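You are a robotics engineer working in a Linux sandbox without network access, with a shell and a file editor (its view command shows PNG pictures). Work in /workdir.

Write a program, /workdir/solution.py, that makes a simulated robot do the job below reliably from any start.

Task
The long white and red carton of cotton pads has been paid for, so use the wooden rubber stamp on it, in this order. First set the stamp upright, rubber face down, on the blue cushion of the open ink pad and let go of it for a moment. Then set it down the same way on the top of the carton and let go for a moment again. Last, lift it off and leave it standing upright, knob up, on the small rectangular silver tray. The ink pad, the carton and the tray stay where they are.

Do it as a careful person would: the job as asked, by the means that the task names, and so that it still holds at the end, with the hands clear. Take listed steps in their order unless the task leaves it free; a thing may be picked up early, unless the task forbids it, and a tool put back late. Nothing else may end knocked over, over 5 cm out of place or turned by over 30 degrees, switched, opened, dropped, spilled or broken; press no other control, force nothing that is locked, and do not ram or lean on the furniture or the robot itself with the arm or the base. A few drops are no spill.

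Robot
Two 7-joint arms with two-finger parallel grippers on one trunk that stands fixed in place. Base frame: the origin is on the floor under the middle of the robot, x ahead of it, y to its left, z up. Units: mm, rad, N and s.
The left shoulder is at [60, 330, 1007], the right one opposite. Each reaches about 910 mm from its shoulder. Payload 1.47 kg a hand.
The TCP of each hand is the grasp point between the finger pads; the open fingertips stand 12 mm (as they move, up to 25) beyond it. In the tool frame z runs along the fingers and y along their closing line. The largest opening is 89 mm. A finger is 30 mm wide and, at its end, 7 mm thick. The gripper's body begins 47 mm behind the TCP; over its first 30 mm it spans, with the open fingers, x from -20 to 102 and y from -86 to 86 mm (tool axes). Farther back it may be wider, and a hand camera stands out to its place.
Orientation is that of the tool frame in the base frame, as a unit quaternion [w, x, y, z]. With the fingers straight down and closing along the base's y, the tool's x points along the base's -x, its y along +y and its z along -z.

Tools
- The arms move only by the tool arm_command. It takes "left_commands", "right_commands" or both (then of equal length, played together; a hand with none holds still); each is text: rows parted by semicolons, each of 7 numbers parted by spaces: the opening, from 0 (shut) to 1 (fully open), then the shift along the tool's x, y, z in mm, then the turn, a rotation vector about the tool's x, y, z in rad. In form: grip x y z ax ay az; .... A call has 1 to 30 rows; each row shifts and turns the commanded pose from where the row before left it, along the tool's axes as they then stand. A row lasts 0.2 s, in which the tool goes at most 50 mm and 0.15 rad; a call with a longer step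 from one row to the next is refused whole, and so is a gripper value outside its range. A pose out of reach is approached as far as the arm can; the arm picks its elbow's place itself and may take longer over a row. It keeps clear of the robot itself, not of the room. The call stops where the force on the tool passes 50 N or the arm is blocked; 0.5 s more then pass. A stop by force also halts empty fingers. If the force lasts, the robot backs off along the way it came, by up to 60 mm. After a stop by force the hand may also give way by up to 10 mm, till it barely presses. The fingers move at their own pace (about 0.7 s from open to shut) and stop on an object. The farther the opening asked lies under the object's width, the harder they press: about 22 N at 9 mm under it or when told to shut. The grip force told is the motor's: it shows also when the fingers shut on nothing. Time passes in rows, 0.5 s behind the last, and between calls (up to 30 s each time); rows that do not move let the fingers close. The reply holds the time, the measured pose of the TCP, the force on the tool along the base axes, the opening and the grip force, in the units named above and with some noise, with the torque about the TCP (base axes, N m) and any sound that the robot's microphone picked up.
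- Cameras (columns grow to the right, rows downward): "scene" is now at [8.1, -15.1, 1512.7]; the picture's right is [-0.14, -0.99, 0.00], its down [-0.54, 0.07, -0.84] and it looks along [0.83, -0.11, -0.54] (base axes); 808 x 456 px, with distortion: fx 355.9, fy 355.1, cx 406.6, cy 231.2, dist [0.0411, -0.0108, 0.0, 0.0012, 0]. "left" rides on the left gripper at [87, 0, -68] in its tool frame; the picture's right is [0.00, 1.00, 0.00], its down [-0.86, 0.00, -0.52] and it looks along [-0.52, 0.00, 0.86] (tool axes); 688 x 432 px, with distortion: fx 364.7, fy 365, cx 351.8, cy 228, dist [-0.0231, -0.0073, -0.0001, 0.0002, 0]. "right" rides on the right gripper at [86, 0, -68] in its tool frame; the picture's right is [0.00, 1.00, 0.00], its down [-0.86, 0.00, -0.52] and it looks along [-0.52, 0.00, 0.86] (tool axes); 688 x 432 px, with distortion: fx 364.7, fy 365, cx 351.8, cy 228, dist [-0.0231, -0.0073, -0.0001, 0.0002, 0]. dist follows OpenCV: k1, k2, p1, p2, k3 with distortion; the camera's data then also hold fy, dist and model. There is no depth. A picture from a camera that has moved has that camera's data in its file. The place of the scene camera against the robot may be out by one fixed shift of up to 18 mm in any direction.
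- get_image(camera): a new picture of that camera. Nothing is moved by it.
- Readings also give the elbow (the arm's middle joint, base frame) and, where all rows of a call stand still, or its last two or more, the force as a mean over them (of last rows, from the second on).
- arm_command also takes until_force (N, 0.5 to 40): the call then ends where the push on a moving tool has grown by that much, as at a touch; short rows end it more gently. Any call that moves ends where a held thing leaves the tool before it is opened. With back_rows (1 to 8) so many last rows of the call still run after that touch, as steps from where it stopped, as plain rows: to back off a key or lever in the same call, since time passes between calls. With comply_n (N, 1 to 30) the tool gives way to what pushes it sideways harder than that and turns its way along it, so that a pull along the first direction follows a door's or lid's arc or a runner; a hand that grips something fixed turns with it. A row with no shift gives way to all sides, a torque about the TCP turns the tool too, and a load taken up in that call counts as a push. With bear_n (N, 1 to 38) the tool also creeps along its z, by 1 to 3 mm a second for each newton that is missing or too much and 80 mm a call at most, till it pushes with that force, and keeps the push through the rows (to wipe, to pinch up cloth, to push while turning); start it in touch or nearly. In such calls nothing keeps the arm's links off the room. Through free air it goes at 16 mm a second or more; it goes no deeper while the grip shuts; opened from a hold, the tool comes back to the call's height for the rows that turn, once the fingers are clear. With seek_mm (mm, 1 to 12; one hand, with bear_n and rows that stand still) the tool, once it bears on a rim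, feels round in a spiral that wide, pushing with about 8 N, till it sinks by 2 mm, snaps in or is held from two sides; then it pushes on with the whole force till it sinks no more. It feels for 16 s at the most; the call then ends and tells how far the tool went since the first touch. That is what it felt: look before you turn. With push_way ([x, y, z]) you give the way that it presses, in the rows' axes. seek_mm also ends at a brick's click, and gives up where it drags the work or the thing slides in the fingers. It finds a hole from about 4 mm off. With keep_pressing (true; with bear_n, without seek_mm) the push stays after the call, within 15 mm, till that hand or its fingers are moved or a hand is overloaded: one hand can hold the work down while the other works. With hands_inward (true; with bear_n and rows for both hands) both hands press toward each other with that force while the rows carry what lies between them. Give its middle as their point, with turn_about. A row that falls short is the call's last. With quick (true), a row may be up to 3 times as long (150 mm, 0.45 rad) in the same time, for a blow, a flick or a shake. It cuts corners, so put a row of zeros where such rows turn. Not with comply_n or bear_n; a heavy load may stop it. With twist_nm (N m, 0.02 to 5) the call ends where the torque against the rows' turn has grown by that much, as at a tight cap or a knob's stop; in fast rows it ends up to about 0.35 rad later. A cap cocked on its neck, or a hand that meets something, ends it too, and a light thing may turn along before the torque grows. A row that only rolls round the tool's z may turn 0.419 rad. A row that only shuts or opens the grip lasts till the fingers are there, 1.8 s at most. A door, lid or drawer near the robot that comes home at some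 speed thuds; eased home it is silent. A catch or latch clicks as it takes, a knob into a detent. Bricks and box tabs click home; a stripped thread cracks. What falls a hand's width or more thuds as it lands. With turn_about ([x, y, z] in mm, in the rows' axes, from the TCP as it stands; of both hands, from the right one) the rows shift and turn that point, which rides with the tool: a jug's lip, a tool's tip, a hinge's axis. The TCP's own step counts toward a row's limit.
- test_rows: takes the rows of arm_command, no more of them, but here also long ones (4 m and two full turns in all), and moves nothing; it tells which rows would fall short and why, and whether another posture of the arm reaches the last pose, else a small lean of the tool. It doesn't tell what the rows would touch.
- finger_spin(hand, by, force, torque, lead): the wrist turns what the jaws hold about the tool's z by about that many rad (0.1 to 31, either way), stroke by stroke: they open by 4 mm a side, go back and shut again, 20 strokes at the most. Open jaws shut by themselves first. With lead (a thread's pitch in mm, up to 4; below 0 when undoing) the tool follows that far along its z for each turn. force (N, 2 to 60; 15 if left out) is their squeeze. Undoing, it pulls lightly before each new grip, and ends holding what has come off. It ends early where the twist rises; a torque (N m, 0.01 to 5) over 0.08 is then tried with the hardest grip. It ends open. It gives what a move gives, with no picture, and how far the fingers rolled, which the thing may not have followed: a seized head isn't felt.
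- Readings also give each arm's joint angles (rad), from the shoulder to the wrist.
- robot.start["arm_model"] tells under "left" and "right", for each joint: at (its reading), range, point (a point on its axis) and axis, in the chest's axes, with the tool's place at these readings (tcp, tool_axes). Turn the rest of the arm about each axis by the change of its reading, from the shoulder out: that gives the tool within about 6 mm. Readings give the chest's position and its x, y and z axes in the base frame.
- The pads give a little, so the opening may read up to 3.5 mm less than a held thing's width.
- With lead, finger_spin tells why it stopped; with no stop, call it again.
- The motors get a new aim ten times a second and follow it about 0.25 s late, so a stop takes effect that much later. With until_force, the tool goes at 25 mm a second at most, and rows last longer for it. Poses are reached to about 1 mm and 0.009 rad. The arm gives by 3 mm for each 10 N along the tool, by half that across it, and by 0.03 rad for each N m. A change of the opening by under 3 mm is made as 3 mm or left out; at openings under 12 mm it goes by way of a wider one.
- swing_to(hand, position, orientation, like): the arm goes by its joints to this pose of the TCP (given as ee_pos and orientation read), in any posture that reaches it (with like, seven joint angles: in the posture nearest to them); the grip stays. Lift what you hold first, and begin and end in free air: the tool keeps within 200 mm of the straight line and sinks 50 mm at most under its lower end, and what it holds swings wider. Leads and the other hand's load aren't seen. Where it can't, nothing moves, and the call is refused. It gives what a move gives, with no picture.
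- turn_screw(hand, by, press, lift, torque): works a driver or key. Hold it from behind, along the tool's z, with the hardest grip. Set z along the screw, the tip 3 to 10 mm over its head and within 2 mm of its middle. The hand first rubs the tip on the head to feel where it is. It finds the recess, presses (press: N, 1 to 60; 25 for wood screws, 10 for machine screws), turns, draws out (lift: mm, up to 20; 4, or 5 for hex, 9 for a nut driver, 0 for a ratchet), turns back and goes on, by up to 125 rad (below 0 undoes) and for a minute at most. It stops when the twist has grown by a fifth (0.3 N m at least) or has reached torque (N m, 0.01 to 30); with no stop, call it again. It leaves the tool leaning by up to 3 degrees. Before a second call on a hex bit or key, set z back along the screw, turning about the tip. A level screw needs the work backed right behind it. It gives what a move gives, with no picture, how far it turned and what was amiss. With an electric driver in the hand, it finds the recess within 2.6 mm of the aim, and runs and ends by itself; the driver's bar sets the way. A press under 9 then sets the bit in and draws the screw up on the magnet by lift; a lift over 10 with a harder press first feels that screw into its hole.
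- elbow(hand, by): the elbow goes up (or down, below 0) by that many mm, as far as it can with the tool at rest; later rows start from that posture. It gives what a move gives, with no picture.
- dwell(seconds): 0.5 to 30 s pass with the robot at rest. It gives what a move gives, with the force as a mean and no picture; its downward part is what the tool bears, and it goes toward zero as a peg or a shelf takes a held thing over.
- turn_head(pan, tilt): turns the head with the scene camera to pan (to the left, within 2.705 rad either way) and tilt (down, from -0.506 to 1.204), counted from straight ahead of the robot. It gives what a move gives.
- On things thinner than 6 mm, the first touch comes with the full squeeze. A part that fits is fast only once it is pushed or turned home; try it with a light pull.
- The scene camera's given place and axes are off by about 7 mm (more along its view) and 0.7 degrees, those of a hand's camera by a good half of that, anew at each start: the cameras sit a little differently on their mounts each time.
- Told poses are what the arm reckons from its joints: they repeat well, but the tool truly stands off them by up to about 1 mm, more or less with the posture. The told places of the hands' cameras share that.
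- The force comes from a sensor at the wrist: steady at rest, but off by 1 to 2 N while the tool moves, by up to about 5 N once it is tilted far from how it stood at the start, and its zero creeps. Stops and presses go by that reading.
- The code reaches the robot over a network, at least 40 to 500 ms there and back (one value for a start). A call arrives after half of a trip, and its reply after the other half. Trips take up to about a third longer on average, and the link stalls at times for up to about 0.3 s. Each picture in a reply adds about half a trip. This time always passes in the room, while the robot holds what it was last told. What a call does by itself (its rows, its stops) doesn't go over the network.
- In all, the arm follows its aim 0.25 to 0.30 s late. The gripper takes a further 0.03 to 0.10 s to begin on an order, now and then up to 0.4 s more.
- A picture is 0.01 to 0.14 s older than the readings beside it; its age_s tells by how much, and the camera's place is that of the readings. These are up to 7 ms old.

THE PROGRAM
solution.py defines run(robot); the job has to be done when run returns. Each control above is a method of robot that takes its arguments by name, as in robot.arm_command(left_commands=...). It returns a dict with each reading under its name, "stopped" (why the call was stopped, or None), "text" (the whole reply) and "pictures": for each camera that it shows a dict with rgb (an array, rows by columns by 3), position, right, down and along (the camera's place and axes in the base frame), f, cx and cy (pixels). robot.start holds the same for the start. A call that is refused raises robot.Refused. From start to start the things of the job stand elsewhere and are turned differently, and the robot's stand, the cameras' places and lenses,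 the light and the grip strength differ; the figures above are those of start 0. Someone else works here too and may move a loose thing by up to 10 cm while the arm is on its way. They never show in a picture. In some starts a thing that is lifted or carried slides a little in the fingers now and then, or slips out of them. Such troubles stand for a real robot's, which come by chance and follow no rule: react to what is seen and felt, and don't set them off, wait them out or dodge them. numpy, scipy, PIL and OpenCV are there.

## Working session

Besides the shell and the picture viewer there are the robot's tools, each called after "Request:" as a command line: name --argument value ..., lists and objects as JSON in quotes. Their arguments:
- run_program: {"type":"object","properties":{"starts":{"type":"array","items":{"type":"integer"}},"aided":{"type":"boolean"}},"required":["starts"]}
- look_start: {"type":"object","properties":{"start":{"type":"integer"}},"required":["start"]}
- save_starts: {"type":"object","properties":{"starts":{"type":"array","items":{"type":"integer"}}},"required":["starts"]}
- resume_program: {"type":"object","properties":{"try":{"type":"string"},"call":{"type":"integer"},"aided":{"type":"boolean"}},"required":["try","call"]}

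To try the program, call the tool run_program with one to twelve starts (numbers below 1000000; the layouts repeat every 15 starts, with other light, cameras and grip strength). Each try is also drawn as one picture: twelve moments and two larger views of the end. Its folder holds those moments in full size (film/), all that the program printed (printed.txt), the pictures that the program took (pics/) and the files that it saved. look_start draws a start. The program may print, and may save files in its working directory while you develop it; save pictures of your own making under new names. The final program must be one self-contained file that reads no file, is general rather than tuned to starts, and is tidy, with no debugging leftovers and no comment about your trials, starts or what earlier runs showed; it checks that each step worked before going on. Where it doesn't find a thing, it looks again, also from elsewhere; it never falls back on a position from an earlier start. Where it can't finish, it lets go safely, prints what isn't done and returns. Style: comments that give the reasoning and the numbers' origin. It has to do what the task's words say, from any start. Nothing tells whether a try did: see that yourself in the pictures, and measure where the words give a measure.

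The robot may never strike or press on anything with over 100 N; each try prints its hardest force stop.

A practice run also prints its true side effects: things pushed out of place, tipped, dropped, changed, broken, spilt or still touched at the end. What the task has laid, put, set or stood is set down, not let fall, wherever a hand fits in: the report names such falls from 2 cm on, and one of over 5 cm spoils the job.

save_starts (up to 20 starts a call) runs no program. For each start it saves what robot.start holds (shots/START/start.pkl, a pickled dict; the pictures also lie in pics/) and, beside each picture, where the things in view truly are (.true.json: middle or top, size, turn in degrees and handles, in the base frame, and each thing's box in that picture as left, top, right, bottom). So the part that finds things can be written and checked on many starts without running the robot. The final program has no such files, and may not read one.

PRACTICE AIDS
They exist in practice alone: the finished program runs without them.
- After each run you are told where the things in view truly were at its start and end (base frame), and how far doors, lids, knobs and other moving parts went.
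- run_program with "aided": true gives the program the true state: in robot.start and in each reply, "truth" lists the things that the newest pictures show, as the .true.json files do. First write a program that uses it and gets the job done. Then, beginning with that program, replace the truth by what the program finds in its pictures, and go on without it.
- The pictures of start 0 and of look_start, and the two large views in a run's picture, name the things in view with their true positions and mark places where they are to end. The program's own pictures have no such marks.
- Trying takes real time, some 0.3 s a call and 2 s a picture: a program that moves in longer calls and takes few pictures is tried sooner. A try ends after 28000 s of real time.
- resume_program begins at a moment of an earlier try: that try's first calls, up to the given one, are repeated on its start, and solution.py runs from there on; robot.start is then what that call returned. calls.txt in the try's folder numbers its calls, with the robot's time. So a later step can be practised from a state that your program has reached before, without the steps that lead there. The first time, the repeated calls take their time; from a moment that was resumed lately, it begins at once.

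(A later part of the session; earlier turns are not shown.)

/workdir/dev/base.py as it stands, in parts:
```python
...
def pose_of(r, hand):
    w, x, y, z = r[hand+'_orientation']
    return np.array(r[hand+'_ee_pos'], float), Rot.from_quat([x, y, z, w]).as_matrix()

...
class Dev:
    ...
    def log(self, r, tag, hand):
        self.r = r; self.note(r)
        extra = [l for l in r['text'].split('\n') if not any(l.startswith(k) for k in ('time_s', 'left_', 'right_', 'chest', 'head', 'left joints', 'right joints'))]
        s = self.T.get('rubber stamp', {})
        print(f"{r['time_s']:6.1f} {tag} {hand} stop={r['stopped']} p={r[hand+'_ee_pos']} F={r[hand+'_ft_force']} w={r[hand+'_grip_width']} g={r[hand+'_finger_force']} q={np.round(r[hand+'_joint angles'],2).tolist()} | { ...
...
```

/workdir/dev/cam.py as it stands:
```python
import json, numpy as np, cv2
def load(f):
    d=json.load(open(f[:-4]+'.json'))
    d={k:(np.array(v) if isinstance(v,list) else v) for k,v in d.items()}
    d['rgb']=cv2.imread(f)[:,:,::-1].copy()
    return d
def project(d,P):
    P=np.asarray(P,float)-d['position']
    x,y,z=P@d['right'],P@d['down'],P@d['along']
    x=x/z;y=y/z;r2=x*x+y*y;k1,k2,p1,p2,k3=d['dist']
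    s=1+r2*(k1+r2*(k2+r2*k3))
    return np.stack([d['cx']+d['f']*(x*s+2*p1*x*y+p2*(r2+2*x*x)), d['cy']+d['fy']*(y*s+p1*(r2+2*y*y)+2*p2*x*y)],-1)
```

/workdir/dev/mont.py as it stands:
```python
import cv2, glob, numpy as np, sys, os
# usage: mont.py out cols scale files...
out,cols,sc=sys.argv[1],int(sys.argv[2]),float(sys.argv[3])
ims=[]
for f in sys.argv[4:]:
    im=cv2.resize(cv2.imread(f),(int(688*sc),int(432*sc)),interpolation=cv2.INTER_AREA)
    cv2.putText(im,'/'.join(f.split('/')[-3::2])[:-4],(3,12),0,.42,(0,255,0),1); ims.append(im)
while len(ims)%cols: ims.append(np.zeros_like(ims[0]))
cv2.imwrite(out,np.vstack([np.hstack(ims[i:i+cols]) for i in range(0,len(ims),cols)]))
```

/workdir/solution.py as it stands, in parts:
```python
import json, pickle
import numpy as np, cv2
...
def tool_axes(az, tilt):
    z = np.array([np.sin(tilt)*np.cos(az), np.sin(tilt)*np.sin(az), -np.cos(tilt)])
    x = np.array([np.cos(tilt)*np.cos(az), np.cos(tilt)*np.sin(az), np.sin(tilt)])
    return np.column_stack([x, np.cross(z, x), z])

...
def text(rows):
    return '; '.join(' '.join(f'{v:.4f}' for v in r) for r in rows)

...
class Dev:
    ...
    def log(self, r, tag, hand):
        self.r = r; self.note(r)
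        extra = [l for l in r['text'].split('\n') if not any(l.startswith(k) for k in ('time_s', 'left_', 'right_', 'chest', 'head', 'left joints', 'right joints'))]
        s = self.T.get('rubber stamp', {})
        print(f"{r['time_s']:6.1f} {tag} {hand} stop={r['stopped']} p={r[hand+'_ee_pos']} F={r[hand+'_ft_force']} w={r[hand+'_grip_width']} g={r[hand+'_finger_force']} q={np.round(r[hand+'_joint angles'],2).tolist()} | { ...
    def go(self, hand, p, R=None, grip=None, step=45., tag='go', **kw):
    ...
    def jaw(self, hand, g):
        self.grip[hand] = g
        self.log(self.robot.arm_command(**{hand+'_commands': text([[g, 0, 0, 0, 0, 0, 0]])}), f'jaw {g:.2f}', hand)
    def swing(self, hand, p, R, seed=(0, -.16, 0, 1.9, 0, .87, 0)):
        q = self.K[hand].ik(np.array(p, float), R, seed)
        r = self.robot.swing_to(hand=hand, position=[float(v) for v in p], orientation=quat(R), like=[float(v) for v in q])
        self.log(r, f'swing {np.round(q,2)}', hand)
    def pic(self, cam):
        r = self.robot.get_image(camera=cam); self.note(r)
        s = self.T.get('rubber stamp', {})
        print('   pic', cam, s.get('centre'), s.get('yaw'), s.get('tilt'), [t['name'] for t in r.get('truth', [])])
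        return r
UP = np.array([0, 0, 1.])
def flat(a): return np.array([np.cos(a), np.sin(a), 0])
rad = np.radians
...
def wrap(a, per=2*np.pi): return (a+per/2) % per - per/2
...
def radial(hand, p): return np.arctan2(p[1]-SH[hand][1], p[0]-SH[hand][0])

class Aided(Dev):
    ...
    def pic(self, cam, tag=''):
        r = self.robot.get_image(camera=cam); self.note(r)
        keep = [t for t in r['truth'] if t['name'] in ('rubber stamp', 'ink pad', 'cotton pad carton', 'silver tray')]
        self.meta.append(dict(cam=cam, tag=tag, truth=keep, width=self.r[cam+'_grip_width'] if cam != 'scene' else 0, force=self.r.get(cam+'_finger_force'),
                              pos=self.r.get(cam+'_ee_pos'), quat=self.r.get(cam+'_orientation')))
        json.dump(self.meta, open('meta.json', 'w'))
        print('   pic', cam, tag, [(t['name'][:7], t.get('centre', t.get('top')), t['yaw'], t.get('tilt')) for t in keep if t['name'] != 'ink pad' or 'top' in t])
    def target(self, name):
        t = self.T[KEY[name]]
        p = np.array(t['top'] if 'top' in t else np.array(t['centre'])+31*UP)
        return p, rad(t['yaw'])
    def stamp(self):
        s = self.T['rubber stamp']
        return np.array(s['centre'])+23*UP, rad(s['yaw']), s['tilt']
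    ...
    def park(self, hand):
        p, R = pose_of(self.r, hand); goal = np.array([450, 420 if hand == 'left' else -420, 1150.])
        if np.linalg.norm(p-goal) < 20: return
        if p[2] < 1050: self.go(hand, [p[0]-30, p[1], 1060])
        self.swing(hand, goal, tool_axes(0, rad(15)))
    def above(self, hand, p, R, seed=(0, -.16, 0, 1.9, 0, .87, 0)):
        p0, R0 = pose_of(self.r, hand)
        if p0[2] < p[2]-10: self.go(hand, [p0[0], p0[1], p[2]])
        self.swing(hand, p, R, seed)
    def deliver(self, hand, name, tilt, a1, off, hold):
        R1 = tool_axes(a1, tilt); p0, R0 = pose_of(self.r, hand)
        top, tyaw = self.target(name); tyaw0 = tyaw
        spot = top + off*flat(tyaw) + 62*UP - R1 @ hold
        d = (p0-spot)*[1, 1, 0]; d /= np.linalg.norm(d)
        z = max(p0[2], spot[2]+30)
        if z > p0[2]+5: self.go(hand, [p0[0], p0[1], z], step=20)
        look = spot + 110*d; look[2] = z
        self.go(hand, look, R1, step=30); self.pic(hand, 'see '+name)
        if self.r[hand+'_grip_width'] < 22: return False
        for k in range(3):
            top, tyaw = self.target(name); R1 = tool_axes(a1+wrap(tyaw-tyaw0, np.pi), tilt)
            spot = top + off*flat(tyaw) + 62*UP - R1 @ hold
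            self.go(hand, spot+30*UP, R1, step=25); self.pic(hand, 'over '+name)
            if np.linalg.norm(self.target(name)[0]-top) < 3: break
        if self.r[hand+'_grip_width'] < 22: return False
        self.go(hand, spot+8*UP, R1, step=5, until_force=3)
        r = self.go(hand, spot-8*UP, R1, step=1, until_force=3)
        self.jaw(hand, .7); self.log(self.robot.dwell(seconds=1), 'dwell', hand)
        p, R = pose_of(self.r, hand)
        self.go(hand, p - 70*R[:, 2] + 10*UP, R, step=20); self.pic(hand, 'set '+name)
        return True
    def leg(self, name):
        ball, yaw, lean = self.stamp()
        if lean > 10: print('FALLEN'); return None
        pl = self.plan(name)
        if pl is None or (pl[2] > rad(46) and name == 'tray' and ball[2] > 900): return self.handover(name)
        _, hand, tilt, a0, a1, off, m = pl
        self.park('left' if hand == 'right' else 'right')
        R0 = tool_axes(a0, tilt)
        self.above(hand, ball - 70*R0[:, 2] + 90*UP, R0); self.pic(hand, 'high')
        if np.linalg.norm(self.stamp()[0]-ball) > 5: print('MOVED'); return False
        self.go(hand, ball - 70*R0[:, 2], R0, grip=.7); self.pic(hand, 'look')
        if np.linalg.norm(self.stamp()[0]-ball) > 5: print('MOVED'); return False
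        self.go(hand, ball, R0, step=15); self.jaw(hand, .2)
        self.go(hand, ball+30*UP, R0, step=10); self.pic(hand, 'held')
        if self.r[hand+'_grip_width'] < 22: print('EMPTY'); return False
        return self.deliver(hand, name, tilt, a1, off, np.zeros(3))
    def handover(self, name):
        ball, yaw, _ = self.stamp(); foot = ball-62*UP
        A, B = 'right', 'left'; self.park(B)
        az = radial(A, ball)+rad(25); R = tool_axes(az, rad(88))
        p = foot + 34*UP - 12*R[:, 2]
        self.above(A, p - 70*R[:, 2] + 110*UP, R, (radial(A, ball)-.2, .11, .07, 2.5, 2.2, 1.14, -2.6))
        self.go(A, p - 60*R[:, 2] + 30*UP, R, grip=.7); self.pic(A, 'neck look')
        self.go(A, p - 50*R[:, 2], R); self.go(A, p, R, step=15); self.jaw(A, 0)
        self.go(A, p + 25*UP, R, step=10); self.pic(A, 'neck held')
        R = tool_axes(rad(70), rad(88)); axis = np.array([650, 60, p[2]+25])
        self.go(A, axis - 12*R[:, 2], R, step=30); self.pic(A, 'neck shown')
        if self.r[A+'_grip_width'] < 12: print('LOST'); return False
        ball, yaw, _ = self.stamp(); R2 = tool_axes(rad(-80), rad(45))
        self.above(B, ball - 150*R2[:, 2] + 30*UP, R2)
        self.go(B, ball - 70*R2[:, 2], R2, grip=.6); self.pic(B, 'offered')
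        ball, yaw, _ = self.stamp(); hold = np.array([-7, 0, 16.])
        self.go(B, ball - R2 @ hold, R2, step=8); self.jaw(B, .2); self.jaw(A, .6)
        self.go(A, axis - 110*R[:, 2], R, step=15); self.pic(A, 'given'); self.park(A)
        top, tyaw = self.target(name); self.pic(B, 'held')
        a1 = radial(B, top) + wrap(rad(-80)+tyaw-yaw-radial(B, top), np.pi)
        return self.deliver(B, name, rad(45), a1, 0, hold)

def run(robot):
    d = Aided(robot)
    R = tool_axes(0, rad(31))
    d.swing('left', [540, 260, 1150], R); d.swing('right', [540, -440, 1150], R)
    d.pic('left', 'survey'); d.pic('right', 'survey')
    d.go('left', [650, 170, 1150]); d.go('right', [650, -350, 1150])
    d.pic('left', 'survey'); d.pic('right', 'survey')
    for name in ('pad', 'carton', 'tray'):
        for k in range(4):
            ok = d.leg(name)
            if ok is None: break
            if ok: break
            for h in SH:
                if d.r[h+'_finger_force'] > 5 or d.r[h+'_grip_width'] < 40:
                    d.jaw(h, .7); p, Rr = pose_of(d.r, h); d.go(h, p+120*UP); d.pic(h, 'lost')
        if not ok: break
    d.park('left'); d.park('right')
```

View /workdir/pics/m.png

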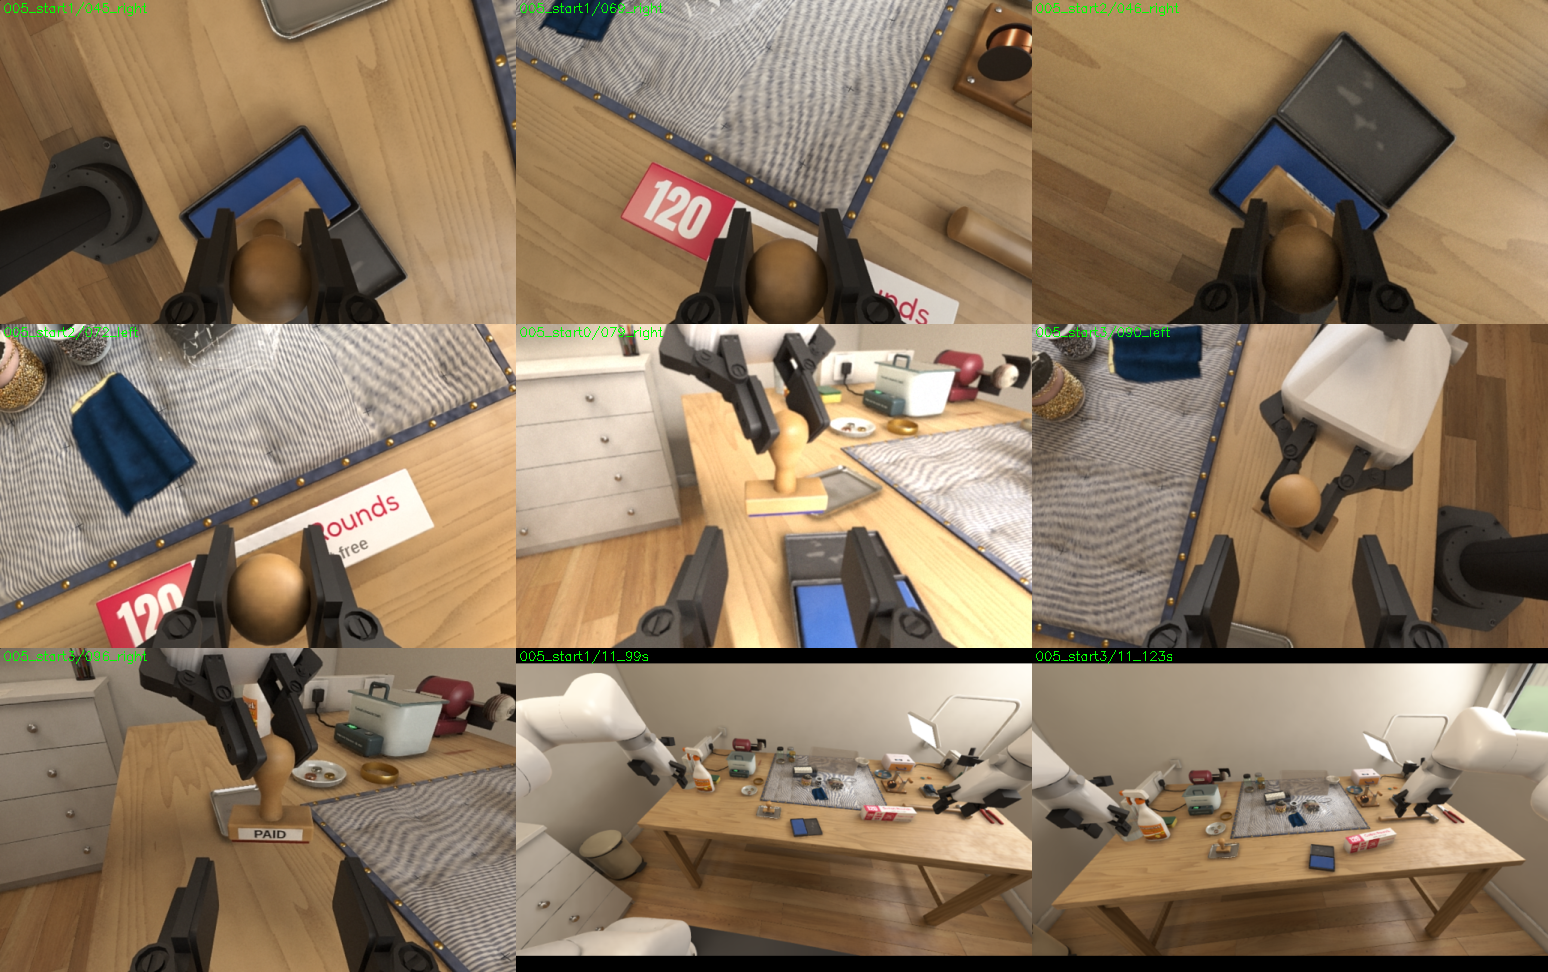

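```bash
cd /workdir; for s in 0 1 2 3 8; do echo start $s; grep -A3 "pic .* over" runs/005_start$s/printed.txt | sed -e 's/q=\[[^]]*\]//' -e 's/stopped in row \([0-9]*\)[^=]*p=/row \1 p=/' -e 's/\["stopped.*//' | grep "stop=row" | cut -c1-150; done
python3 - <<'E'
import json,glob,sys,cv2,numpy as np
sys.path.insert(0,'dev')
from cam import *
rows=[]
for r in ('005_start0','005_start3','005_start8'):
    m=json.load(open(f'runs/{r}/meta.json')); p=sorted(glob.glob(f'runs/{r}/pics/*.png'))[3:]
    row=[]
    for f,x in zip(p,m):
        if x['tag'] in ('survey','neck look','given','lost','set pad', 'set carton','set tray'):
            t=[t for t in x['truth'] if t['name']=='rubber stamp']
            if not t: continue
            d=load(f); c=project(d,np.array(t[0]['centre'])-[0,0,25]); s=365/np.linalg.norm(np.array(t[0]['centre'])-d['position'])*55
            if not(0<c[0]<688 and 0<c[1]<432): continue
            im=cv2.resize(cv2.getRectSubPix(d['rgb'][:,:,::-1].copy(),(int(2*s),int(2*s)),(float(c[0]),float(c[1]))),(190,190),interpolation=cv2.INTER_CUBIC)
            cv2.putText(im,r[-6:]+' '+x['tag'],(2,12),0,.4,(0,255,0)); row.append(im)
    row=row[-8:]
    while len(row)<8: row.append(np.zeros_like(row[0]))
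    rows.append(np.hstack(row))
cv2.imwrite('pics/m.png',np.vstack(rows))
E
```

```text
start 0
  34.2 go right stop=row 11 p=[694.4, -6.1, 876.4] F=[0.6, 0.3, 0.3] w=30.8 g=22.1  | [694.0, -6.0, 853.0] 164.0 0 
  60.0 go right stop=row 13 p=[645.2, -416.9, 923.7] F=[0.8, 0.3, 0.5] w=31.2 g=22.1  | [645.0, -417.0, 901.0] 112.0 0 
 105.5 go left stop=row 13 p=[768.3, 192.2, 881.6] F=[0.4, -0.9, -0.2] w=31.2 g=21.5  | [773.0, 187.0, 843.0] -167.0 0 
start 1
  33.5 go right stop=row 12 p=[627.9, -22.3, 875.8] F=[0.5, 0.1, -0.5] w=30.4 g=27.7  | [628.0, -22.0, 853.0] 14.0 1 
  60.9 go right stop=row 12 p=[772.8, -473.7, 924.4] F=[0.1, -0.3, 0.9] w=31.2 g=28.6  | [773.0, -474.0, 901.0] -85.0 1 
  90.1 go right stop=row 13 p=[718.9, 146.6, 866.4] F=[0.0, 0.0, 0.5] w=30.8 g=27.7  | [718.0, 147.0, 843.0] -90.0 0 
start 2
  36.0 go left stop=row 12 p=[554.9, 208.8, 876.6] F=[0.6, 0.4, 0.4] w=30.4 g=27.4  | [555.0, 209.0, 853.0] 77.0 0 
  65.0 go right stop=row 11 p=[717.7, -112.5, 924.8] F=[0.4, 0.2, 0.3] w=30.4 g=28.1  | [717.0, -112.0, 901.0] 89.0 1 
  96.1 go left stop=row 11 p=[682.0, 523.9, 866.2] F=[1.0, 0.3, 1.4] w=30.4 g=27.9  | [680.0, 523.0, 844.0] 98.0 3 
start 3
  48.0 go right stop=row 12 p=[557.3, -203.5, 875.2] F=[0.3, -0.1, 0.5] w=30.8 g=28.4  | [558.0, -203.0, 853.0] -105.0 0 
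  70.8 go right stop=row 15 p=[646.9, -455.9, 923.0] F=[0.2, -0.3, 0.7] w=31.1 g=28.0  | [647.0, -455.0, 901.0] -80.0 0 
 114.4 go left stop=row 12 p=[673.9, 228.9, 882.6] F=[1.1, -0.3, 0.6] w=30.4 g=27.6  | [679.0, 233.0, 844.0] 87.0 1 
start 8
  32.8 go right stop=row 11 p=[630.9, -79.5, 875.2] F=[0.4, 0.1, 0.0] w=30.4 g=28.0  | [631.0, -79.0, 853.0] 155.0 0 
  58.5 go right stop=row 12 p=[644.5, -588.1, 924.0] F=[0.5, 0.2, 0.4] w=30.8 g=28.2  | [645.0, -588.0, 901.0] 92.0 1 
```

View /workdir/pics/m.png

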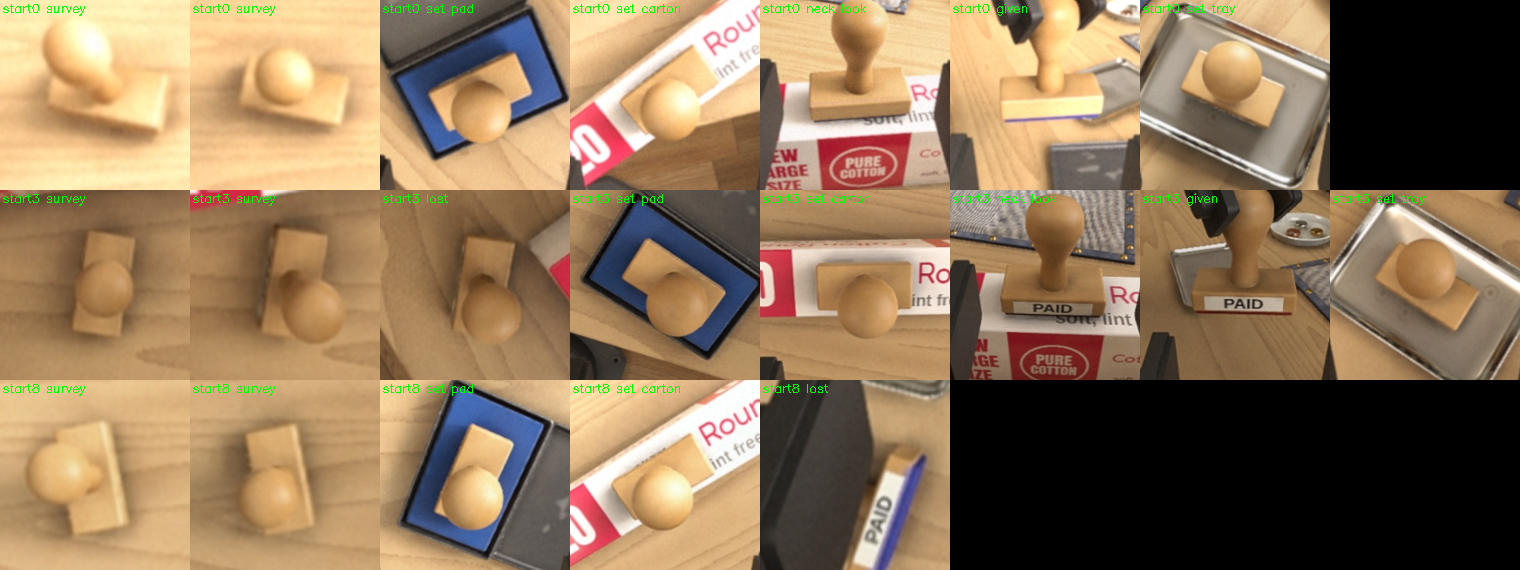

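```bash
cd /workdir; cp solution.py dev/aided1.py; python3 - <<'E'
s=open('dev/aided1.py').read()
s=s[:s.index('def run(robot):')]
s=s.replace("import json, pickle","import json, pickle, builtins\ndef print(*a): builtins.print(*a, file=open('log.txt','a'))")
open('dev/aided1_lib.py','w').write(s)
s+='''
def run(robot):
    d = Aided(robot)
    R = tool_axes(0, rad(31))
    d.swing('right', [540, -340, 1150], R); d.pic('right', 'survey')
    d.swing('left', [620, 230, 990], tool_axes(rad(-80), rad(80)), (0.1, .5, -.4, 1.8, 1.5, 1.2, -2.2))
    ball, yaw, _ = d.stamp(); top, tyaw = d.target('pad'); ctop, cyaw = d.target('carton')
    da = wrap(tyaw-yaw, np.pi); a0 = radial('right', ball)-da/2
    R0 = tool_axes(a0, rad(22)); R1 = tool_axes(a0+da, rad(22))
    d.above('right', ball-70*R0[:, 2]+60*UP, R0); d.go('right', ball-70*R0[:, 2], R0, grip=.7)
    d.go('right', ball, R0, step=15); d.jaw('right', 28/89)
    d.go('right', ball+60*UP, R0, step=10)
    def show(tag):
        d.go('right', [640, -30, 1010], tool_axes(rad(70), rad(85)), step=30); d.pic('left', tag)
    def press(top, R, force, hold):
        d.go('right', top+110*UP, R, step=30); d.go('right', top+68*UP, R, step=10)
        d.go('right', top+50*UP, R, step=1, until_force=2.5)
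        if force:
            r = robot.arm_command(right_commands=text([[d.grip['right'], 0, 0, 0, 0, 0, 0]]*hold), bear_n=force, push_way=[float(v) for v in R.T @ -UP])
            d.log(r, f'bear {force}', 'right')
        d.log(robot.dwell(seconds=.5), 'dwell', 'right')
        d.go('right', top+120*UP, R, step=10)
    show('dry')
    for f in (0, 3, 6, 12):
        press(top, R1, f, 10); show(f'pad {f}')
    R2 = tool_axes(radial('right', ctop)+wrap(a0+cyaw-yaw-radial('right', ctop), np.pi), rad(22))
    for f, off in ((0, -80), (4, 0), (10, 80)):
        press(ctop+off*flat(cyaw), R2, f, 10)
        d.go('right', ctop+[-110, 0, 160], tool_axes(0, rad(31))); d.pic('right', f'carton {f}')
    show('after')
'''
open('solution.py','w').write(s)
E
```

```text
(no output)
```

Request:
run_program --starts '[1]' --aided true

```text
start 1: the program ran to its end; ended at 162 s after 68 calls; force stops 0; side effects: stamp tipped; stamp is still touched; picture: runs/006_start1/film.png
truly, at the start (base frame, mm): rubber stamp middle [663.0, -254.0, 839.0], turned 21.0 degrees; ink pad top [628.0, -23.0, 814.0], turned -166.0 degrees; cotton pad carton middle [773.0, -473.0, 831.0], turned -85.0 degrees; silver tray top [719.0, 146.0, 804.0], turned -90.0 degrees; ink pad middle [637.0, -58.0, 808.0], turned -166.0 degrees
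truly, at the end (base frame, mm): rubber stamp middle [649.0, -10.0, 999.0], turned 93.0 degrees; ink pad top [629.0, -22.0, 814.0], turned -166.0 degrees; cotton pad carton middle [773.0, -474.0, 831.0], turned -86.0 degrees; silver tray top [719.0, 146.0, 804.0], turned -90.0 degrees; ink pad middle [638.0, -57.0, 808.0], turned -166.0 degrees; silver display tray middle [719.0, 146.0, 804.0], turned -90.0 degrees; copper ring middle [872.0, 295.0, 807.0], turned -90.0 degrees; ring dish middle [890.0, 300.0, 808.0], turned -90.0 degrees; gold ring middle [906.0, 286.0, 807.0], turned -90.0 degrees; silver ring middle [898.0, 318.0, 807.0], turned -90.0 degrees; polishing cloth middle [918.0, -140.0, 813.0], its own corners [[980.0, -155.0, 811.0], [962.0, -94.0, 815.0], [849.0, -107.0, 811.0], [871.0, -189.0, 811.0]], 46% lying open; rouge cloth middle [924.0, -135.0, 813.0], its own corners [[989.0, -148.0, 813.0], [970.0, -94.0, 813.0], [861.0, -123.0, 814.0], [875.0, -178.0, 813.0]], 100% lying open; brass bangle middle [1000.0, 265.0, 808.0], turned -90.0 degrees; gold chain spool middle [1024.0, -51.0, 834.0], turned -90.0 degrees; spray bottle middle [865.0, 575.0, 935.0], turned -90.0 degrees; silver chain spool middle [1031.0, -132.0, 829.0], turned -90.0 degrees
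truly, parts that move: coil winder crank turns from 0 (shut) to 360 (open) degrees: 0 at the start, 0 to 0 on the way, 0 at the end; copper wire reel turns from 0 (shut) to 360 (open) degrees: 0 at the start, 0 to 0 on the way, 0 at the end; punch guide turns from 0 (shut) to 100 (open) degrees: -0 at the start, -0 to -0 on the way, -0 at the end
```

```bash
cd /workdir; grep -E "bear|dwell|jaw|stop=st" runs/006_start1/log.txt | sed -e 's/q=\[[^]]*\]//' -e 's/stopped in row \([0-9]*\)[^=]*p=/row \1 p=/' -e 's/\["stopped.*//' | cut -c1-220; python3 dev/mont.py pics/m.png 3 0.75 $(ls runs/006_start1/pics/*.png | tail -n +5)
```

```text
  13.4 jaw 0.31 right stop=None p=[662.6, -253.1, 862.3] F=[-0.4, 0.0, -0.1] w=30.8 g=18.3  | [663.0, -253.0, 839.0] 21.0 1 
  26.0 go right stop=row 8 p=[628.4, -23.0, 876.3] F=[0.2, 0.0, 0.0] w=30.8 g=18.2  | [628.0, -23.0, 853.0] 14.0 1 
  27.2 dwell right stop=None p=[628.4, -23.1, 876.3] F=[-0.1, 0.0, -0.1] w=30.8 g=17.9  | [628.0, -23.0, 853.0] 14.0 1 
  40.4 go right stop=row 7 p=[628.2, -23.2, 877.0] F=[0.0, -0.5, 0.4] w=30.8 g=18.1  | [628.0, -24.0, 853.0] 14.0 1 
  43.1 bear 3 right stop=None p=[628.6, -23.0, 876.7] F=[-0.4, -0.6, 2.9] w=30.8 g=17.8  | [629.0, -23.0, 853.0] 14.0 1 
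  44.3 dwell right stop=None p=[628.7, -23.0, 876.7] F=[-0.3, -0.6, 2.6] w=30.8 g=18.2  | [629.0, -23.0, 853.0] 14.0 1 
  57.6 go right stop=row 8 p=[628.1, -22.3, 877.0] F=[-0.4, -0.3, 0.6] w=30.8 g=18.0  | [628.0, -22.0, 853.0] 14.0 1 
  60.5 bear 6 right stop=None p=[628.9, -21.8, 876.8] F=[-0.3, -0.8, 5.0] w=30.8 g=17.6  | [629.0, -22.0, 853.0] 14.0 0 
  61.7 dwell right stop=None p=[628.9, -21.7, 876.8] F=[-0.3, -0.7, 4.9] w=30.8 g=18.2  | [629.0, -22.0, 853.0] 14.0 0 
  74.2 go right stop=row 6 p=[627.4, -22.2, 877.2] F=[-0.1, -0.1, 0.0] w=30.8 g=18.2  | [628.0, -22.0, 853.0] 14.0 1 
  76.9 bear 12 right stop=None p=[629.6, -21.7, 876.7] F=[-2.0, -0.9, 11.8] w=30.8 g=17.8  | [630.0, -21.0, 853.0] 14.0 0 
  78.1 dwell right stop=None p=[629.8, -21.6, 876.7] F=[-1.5, -0.8, 11.8] w=30.8 g=18.6  | [630.0, -21.0, 853.0] 14.0 0 
  99.6 go right stop=row 30 p=[762.6, -393.3, 925.9] F=[-0.2, 0.0, -0.6] w=30.8 g=18.0  | [763.0, -394.0, 901.0] -84.0 1 
 100.8 dwell right stop=None p=[762.5, -393.4, 925.7] F=[0.1, -0.3, -0.2] w=30.8 g=18.1  | [763.0, -394.0, 901.0] -84.0 1 
 121.9 go right stop=row 25 p=[763.8, -472.8, 925.2] F=[0.1, -0.4, 0.6] w=30.8 g=18.1  | [764.0, -473.0, 901.0] -83.0 1 
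 124.6 bear 4 right stop=None p=[763.6, -472.5, 924.9] F=[0.0, -0.9, 2.9] w=30.8 g=18.3  | [764.0, -473.0, 901.0] -83.0 0 
 125.8 dwell right stop=None p=[763.5, -472.4, 924.9] F=[-0.1, -0.8, 3.2] w=30.8 g=18.5  | [764.0, -473.0, 901.0] -83.0 0 
 148.5 go right stop=row 29 p=[757.6, -548.7, 925.3] F=[0.0, -0.8, 0.1] w=30.8 g=18.0  | [758.0, -549.0, 901.0] -81.0 0 
 151.2 bear 10 right stop=None p=[758.1, -548.0, 924.1] F=[-0.1, -1.6, 9.4] w=30.8 g=18.7  | [758.0, -548.0, 900.0] -81.0 0 
 152.4 dwell right stop=None p=[758.2, -547.9, 924.1] F=[-0.2, -1.1, 9.3] w=30.8 g=18.2  | [758.0, -548.0, 900.0] -81.0 0 
```

View /workdir/pics/m.png

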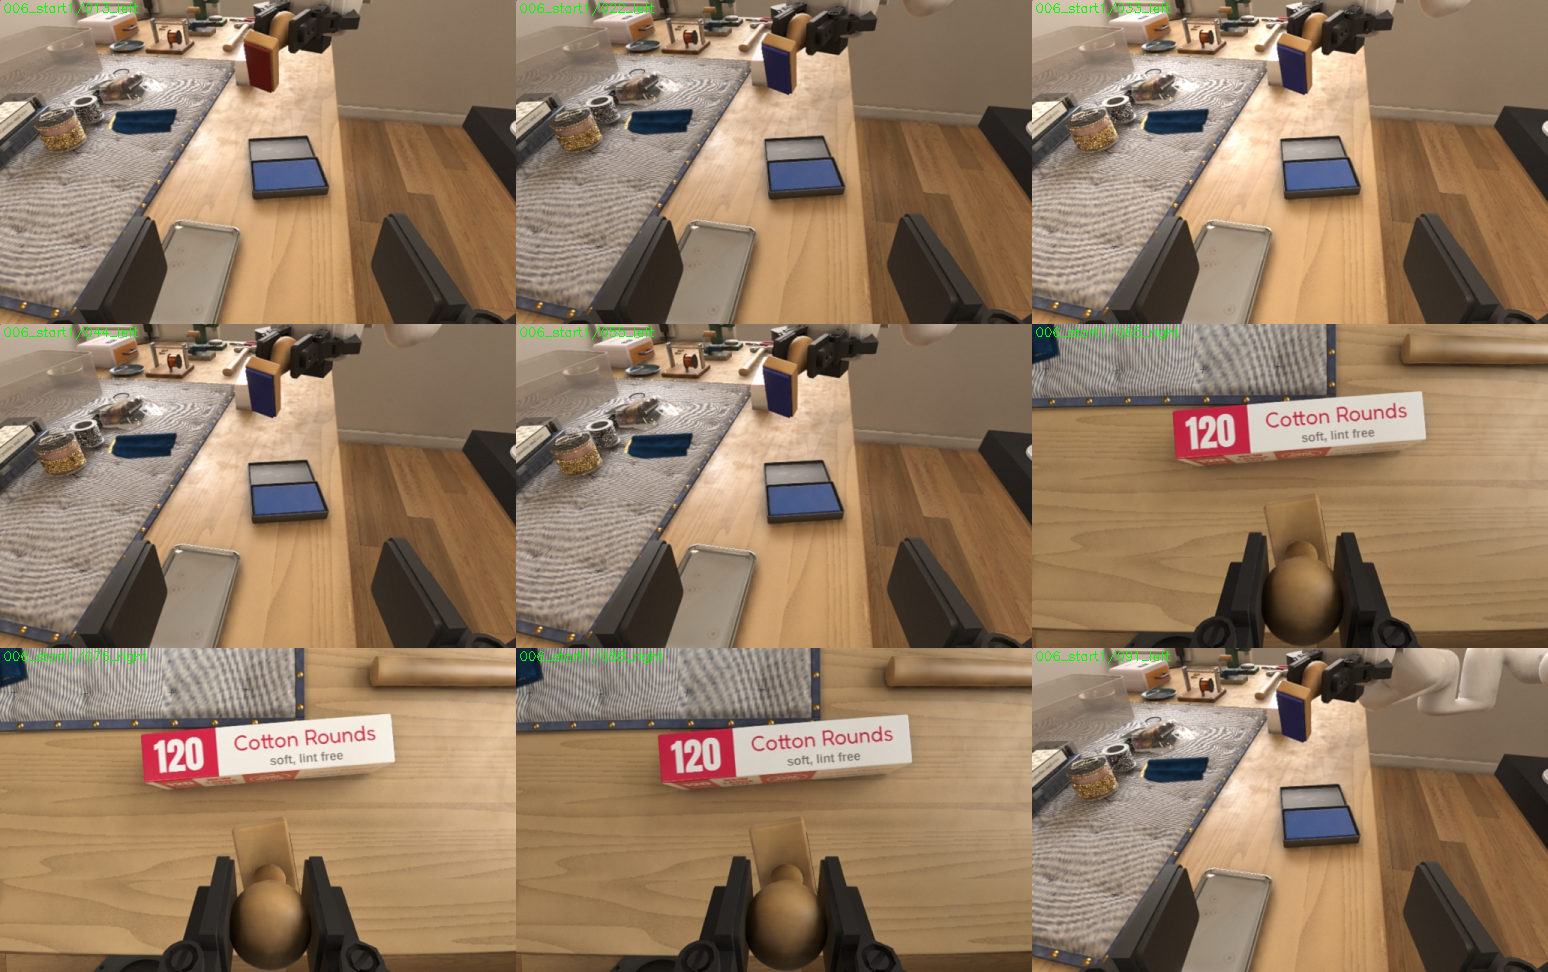

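```bash
cd /workdir; python3 - <<'E'
import sys; sys.path.insert(0,'dev')
from base import *; from cam import *
np.set_printoptions(precision=2,suppress=True,linewidth=160)
tiles=[]
for i in range(15):
    s=pickle.load(open(f'shots/{i}/start.pkl','rb'))
    for h in ('left','right'):
        p,R=pose_of(s,h); d=s['pictures'][h]
        if i<5: print(i,h,R.T@(d['position']-p),R.T@d['along'],d['cx'],d['cy'],d['dist'])
        if i<6:
            x0=120; im=cv2.resize(np.clip(255*(d['rgb'][275:432,110:250,::-1]/255.)**.6,0,255).astype(np.uint8),None,fx=2.6,fy=2.6,interpolation=cv2.INTER_CUBIC)
            for P in [(15,-44.4,12),(15,-51.4,12),(-15,-44.4,12),(-15,-44.4,-12),(15,-51.4,-10),(15,-44.4,-10)]:
                u=(project(d,p+R@np.array(P))-[110,275]+.5)*2.6-.5
                cv2.circle(im,(int(u[0]),int(u[1])),3,(0,0,255),-1)
            tiles.append(im)
cv2.imwrite('pics/m.png',np.vstack([np.hstack(tiles[i:i+4]) for i in (0,4,8)]))
E
```

```text
0 left [ 86.2   0.1 -69.4] [-0.52 -0.    0.86] 351.8 228.0 [-0.02 -0.01 -0.    0.    0.  ]
0 right [ 86.4    0.33 -69.1 ] [-0.52  0.    0.86] 351.8 228.0 [-0.02 -0.01 -0.    0.    0.  ]
1 left [ 86.86   0.44 -68.87] [-0.52 -0.    0.86] 351.8 228.0 [-0.02 -0.01 -0.    0.    0.  ]
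1 right [ 86.4  -0.2 -68.4] [-0.52 -0.    0.86] 351.8 228.0 [-0.02 -0.01 -0.    0.    0.  ]
2 left [ 86.4  -0.5 -69.3] [-0.52 -0.    0.86] 351.8 228.0 [-0.02 -0.01 -0.    0.    0.  ]
2 right [ 86.4    0.14 -68.9 ] [-0.52 -0.    0.86] 351.8 228.0 [-0.02 -0.01 -0.    0.    0.  ]
3 left [ 86.2  -0.6 -69.4] [-0.52  0.    0.86] 351.8 228.0 [-0.02 -0.01 -0.    0.    0.  ]
3 right [ 86.44  -0.08 -68.83] [-0.52  0.    0.86] 351.8 228.0 [-0.02 -0.01 -0.    0.    0.  ]
4 left [ 86.94   0.2  -68.53] [-0.52  0.    0.86] 351.8 228.0 [-0.02 -0.01 -0.    0.    0.  ]
4 right [ 86.23  -0.07 -68.45] [-0.52  0.    0.86] 351.8 228.0 [-0.02 -0.01 -0.    0.    0.  ]
```

View /workdir/pics/m.png

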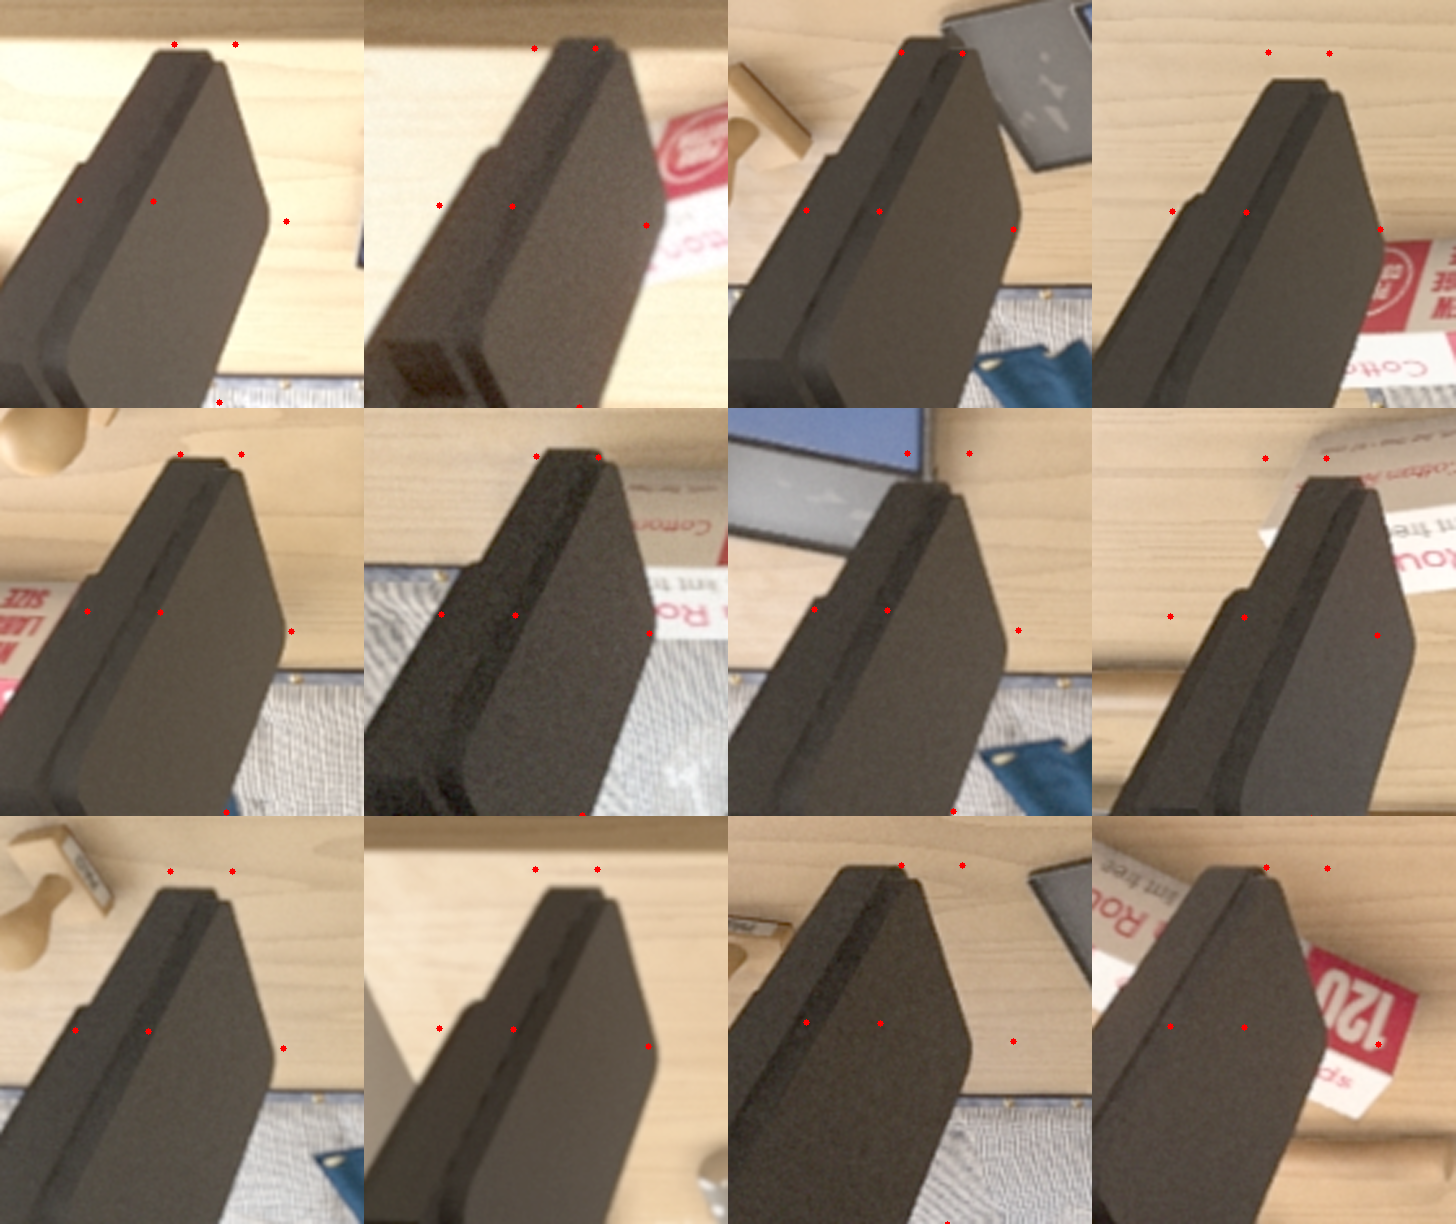

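```bash
cd /workdir; python3 - <<'E'
s=open('dev/aided1.py').read()
s=s.replace("import json, pickle","import json, pickle, builtins\ndef print(*a): builtins.print(*a, file=open('log.txt','a'))")
s=s.replace("self.jaw(hand, .2)","self.jaw(hand, 28/89)").replace("self.jaw(B, .2)","self.jaw(B, 28/89)")
s=s.replace("if self.r[hand+'_grip_width'] < 22","if self.r[hand+'_grip_width'] < 29 or self.r[hand+'_finger_force'] < 8")
s=s.replace("        self.jaw(hand, .7); self.log(self.robot.dwell","        if name != 'tray': self.log(self.robot.arm_command(**{hand+'_commands': text([[self.grip[hand], 0, 0, 0, 0, 0, 0]]*8)}, bear_n=6, push_way=[float(v) for v in R1.T @ -UP]), 'bear', hand)\n        self.jaw(hand, .7); self.log(self.robot.dwell")
s=s.replace("if lean > 10: print('FALLEN'); return None","""if lean > 10:
            print('FALLEN'); hand = 'left' if ball[1] > 0 else 'right'; self.park('left' if hand == 'right' else 'right')
            c = ball*[1, 1, 0]
            for dp, az in (([-60, 50, 1010], 0), ([-40, -50, 1010], 0), ([-20, 0, 900], .5), ([-20, 0, 900], -.6)):
                self.go(hand, c+dp, tool_axes(radial(hand, c)+az, rad(20)), grip=.7); self.pic(hand, 'fallen')
            return None""")
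open('solution.py','w').write(s); open('dev/aided2.py','w').write(s)
E
```

```text
(no output)
```

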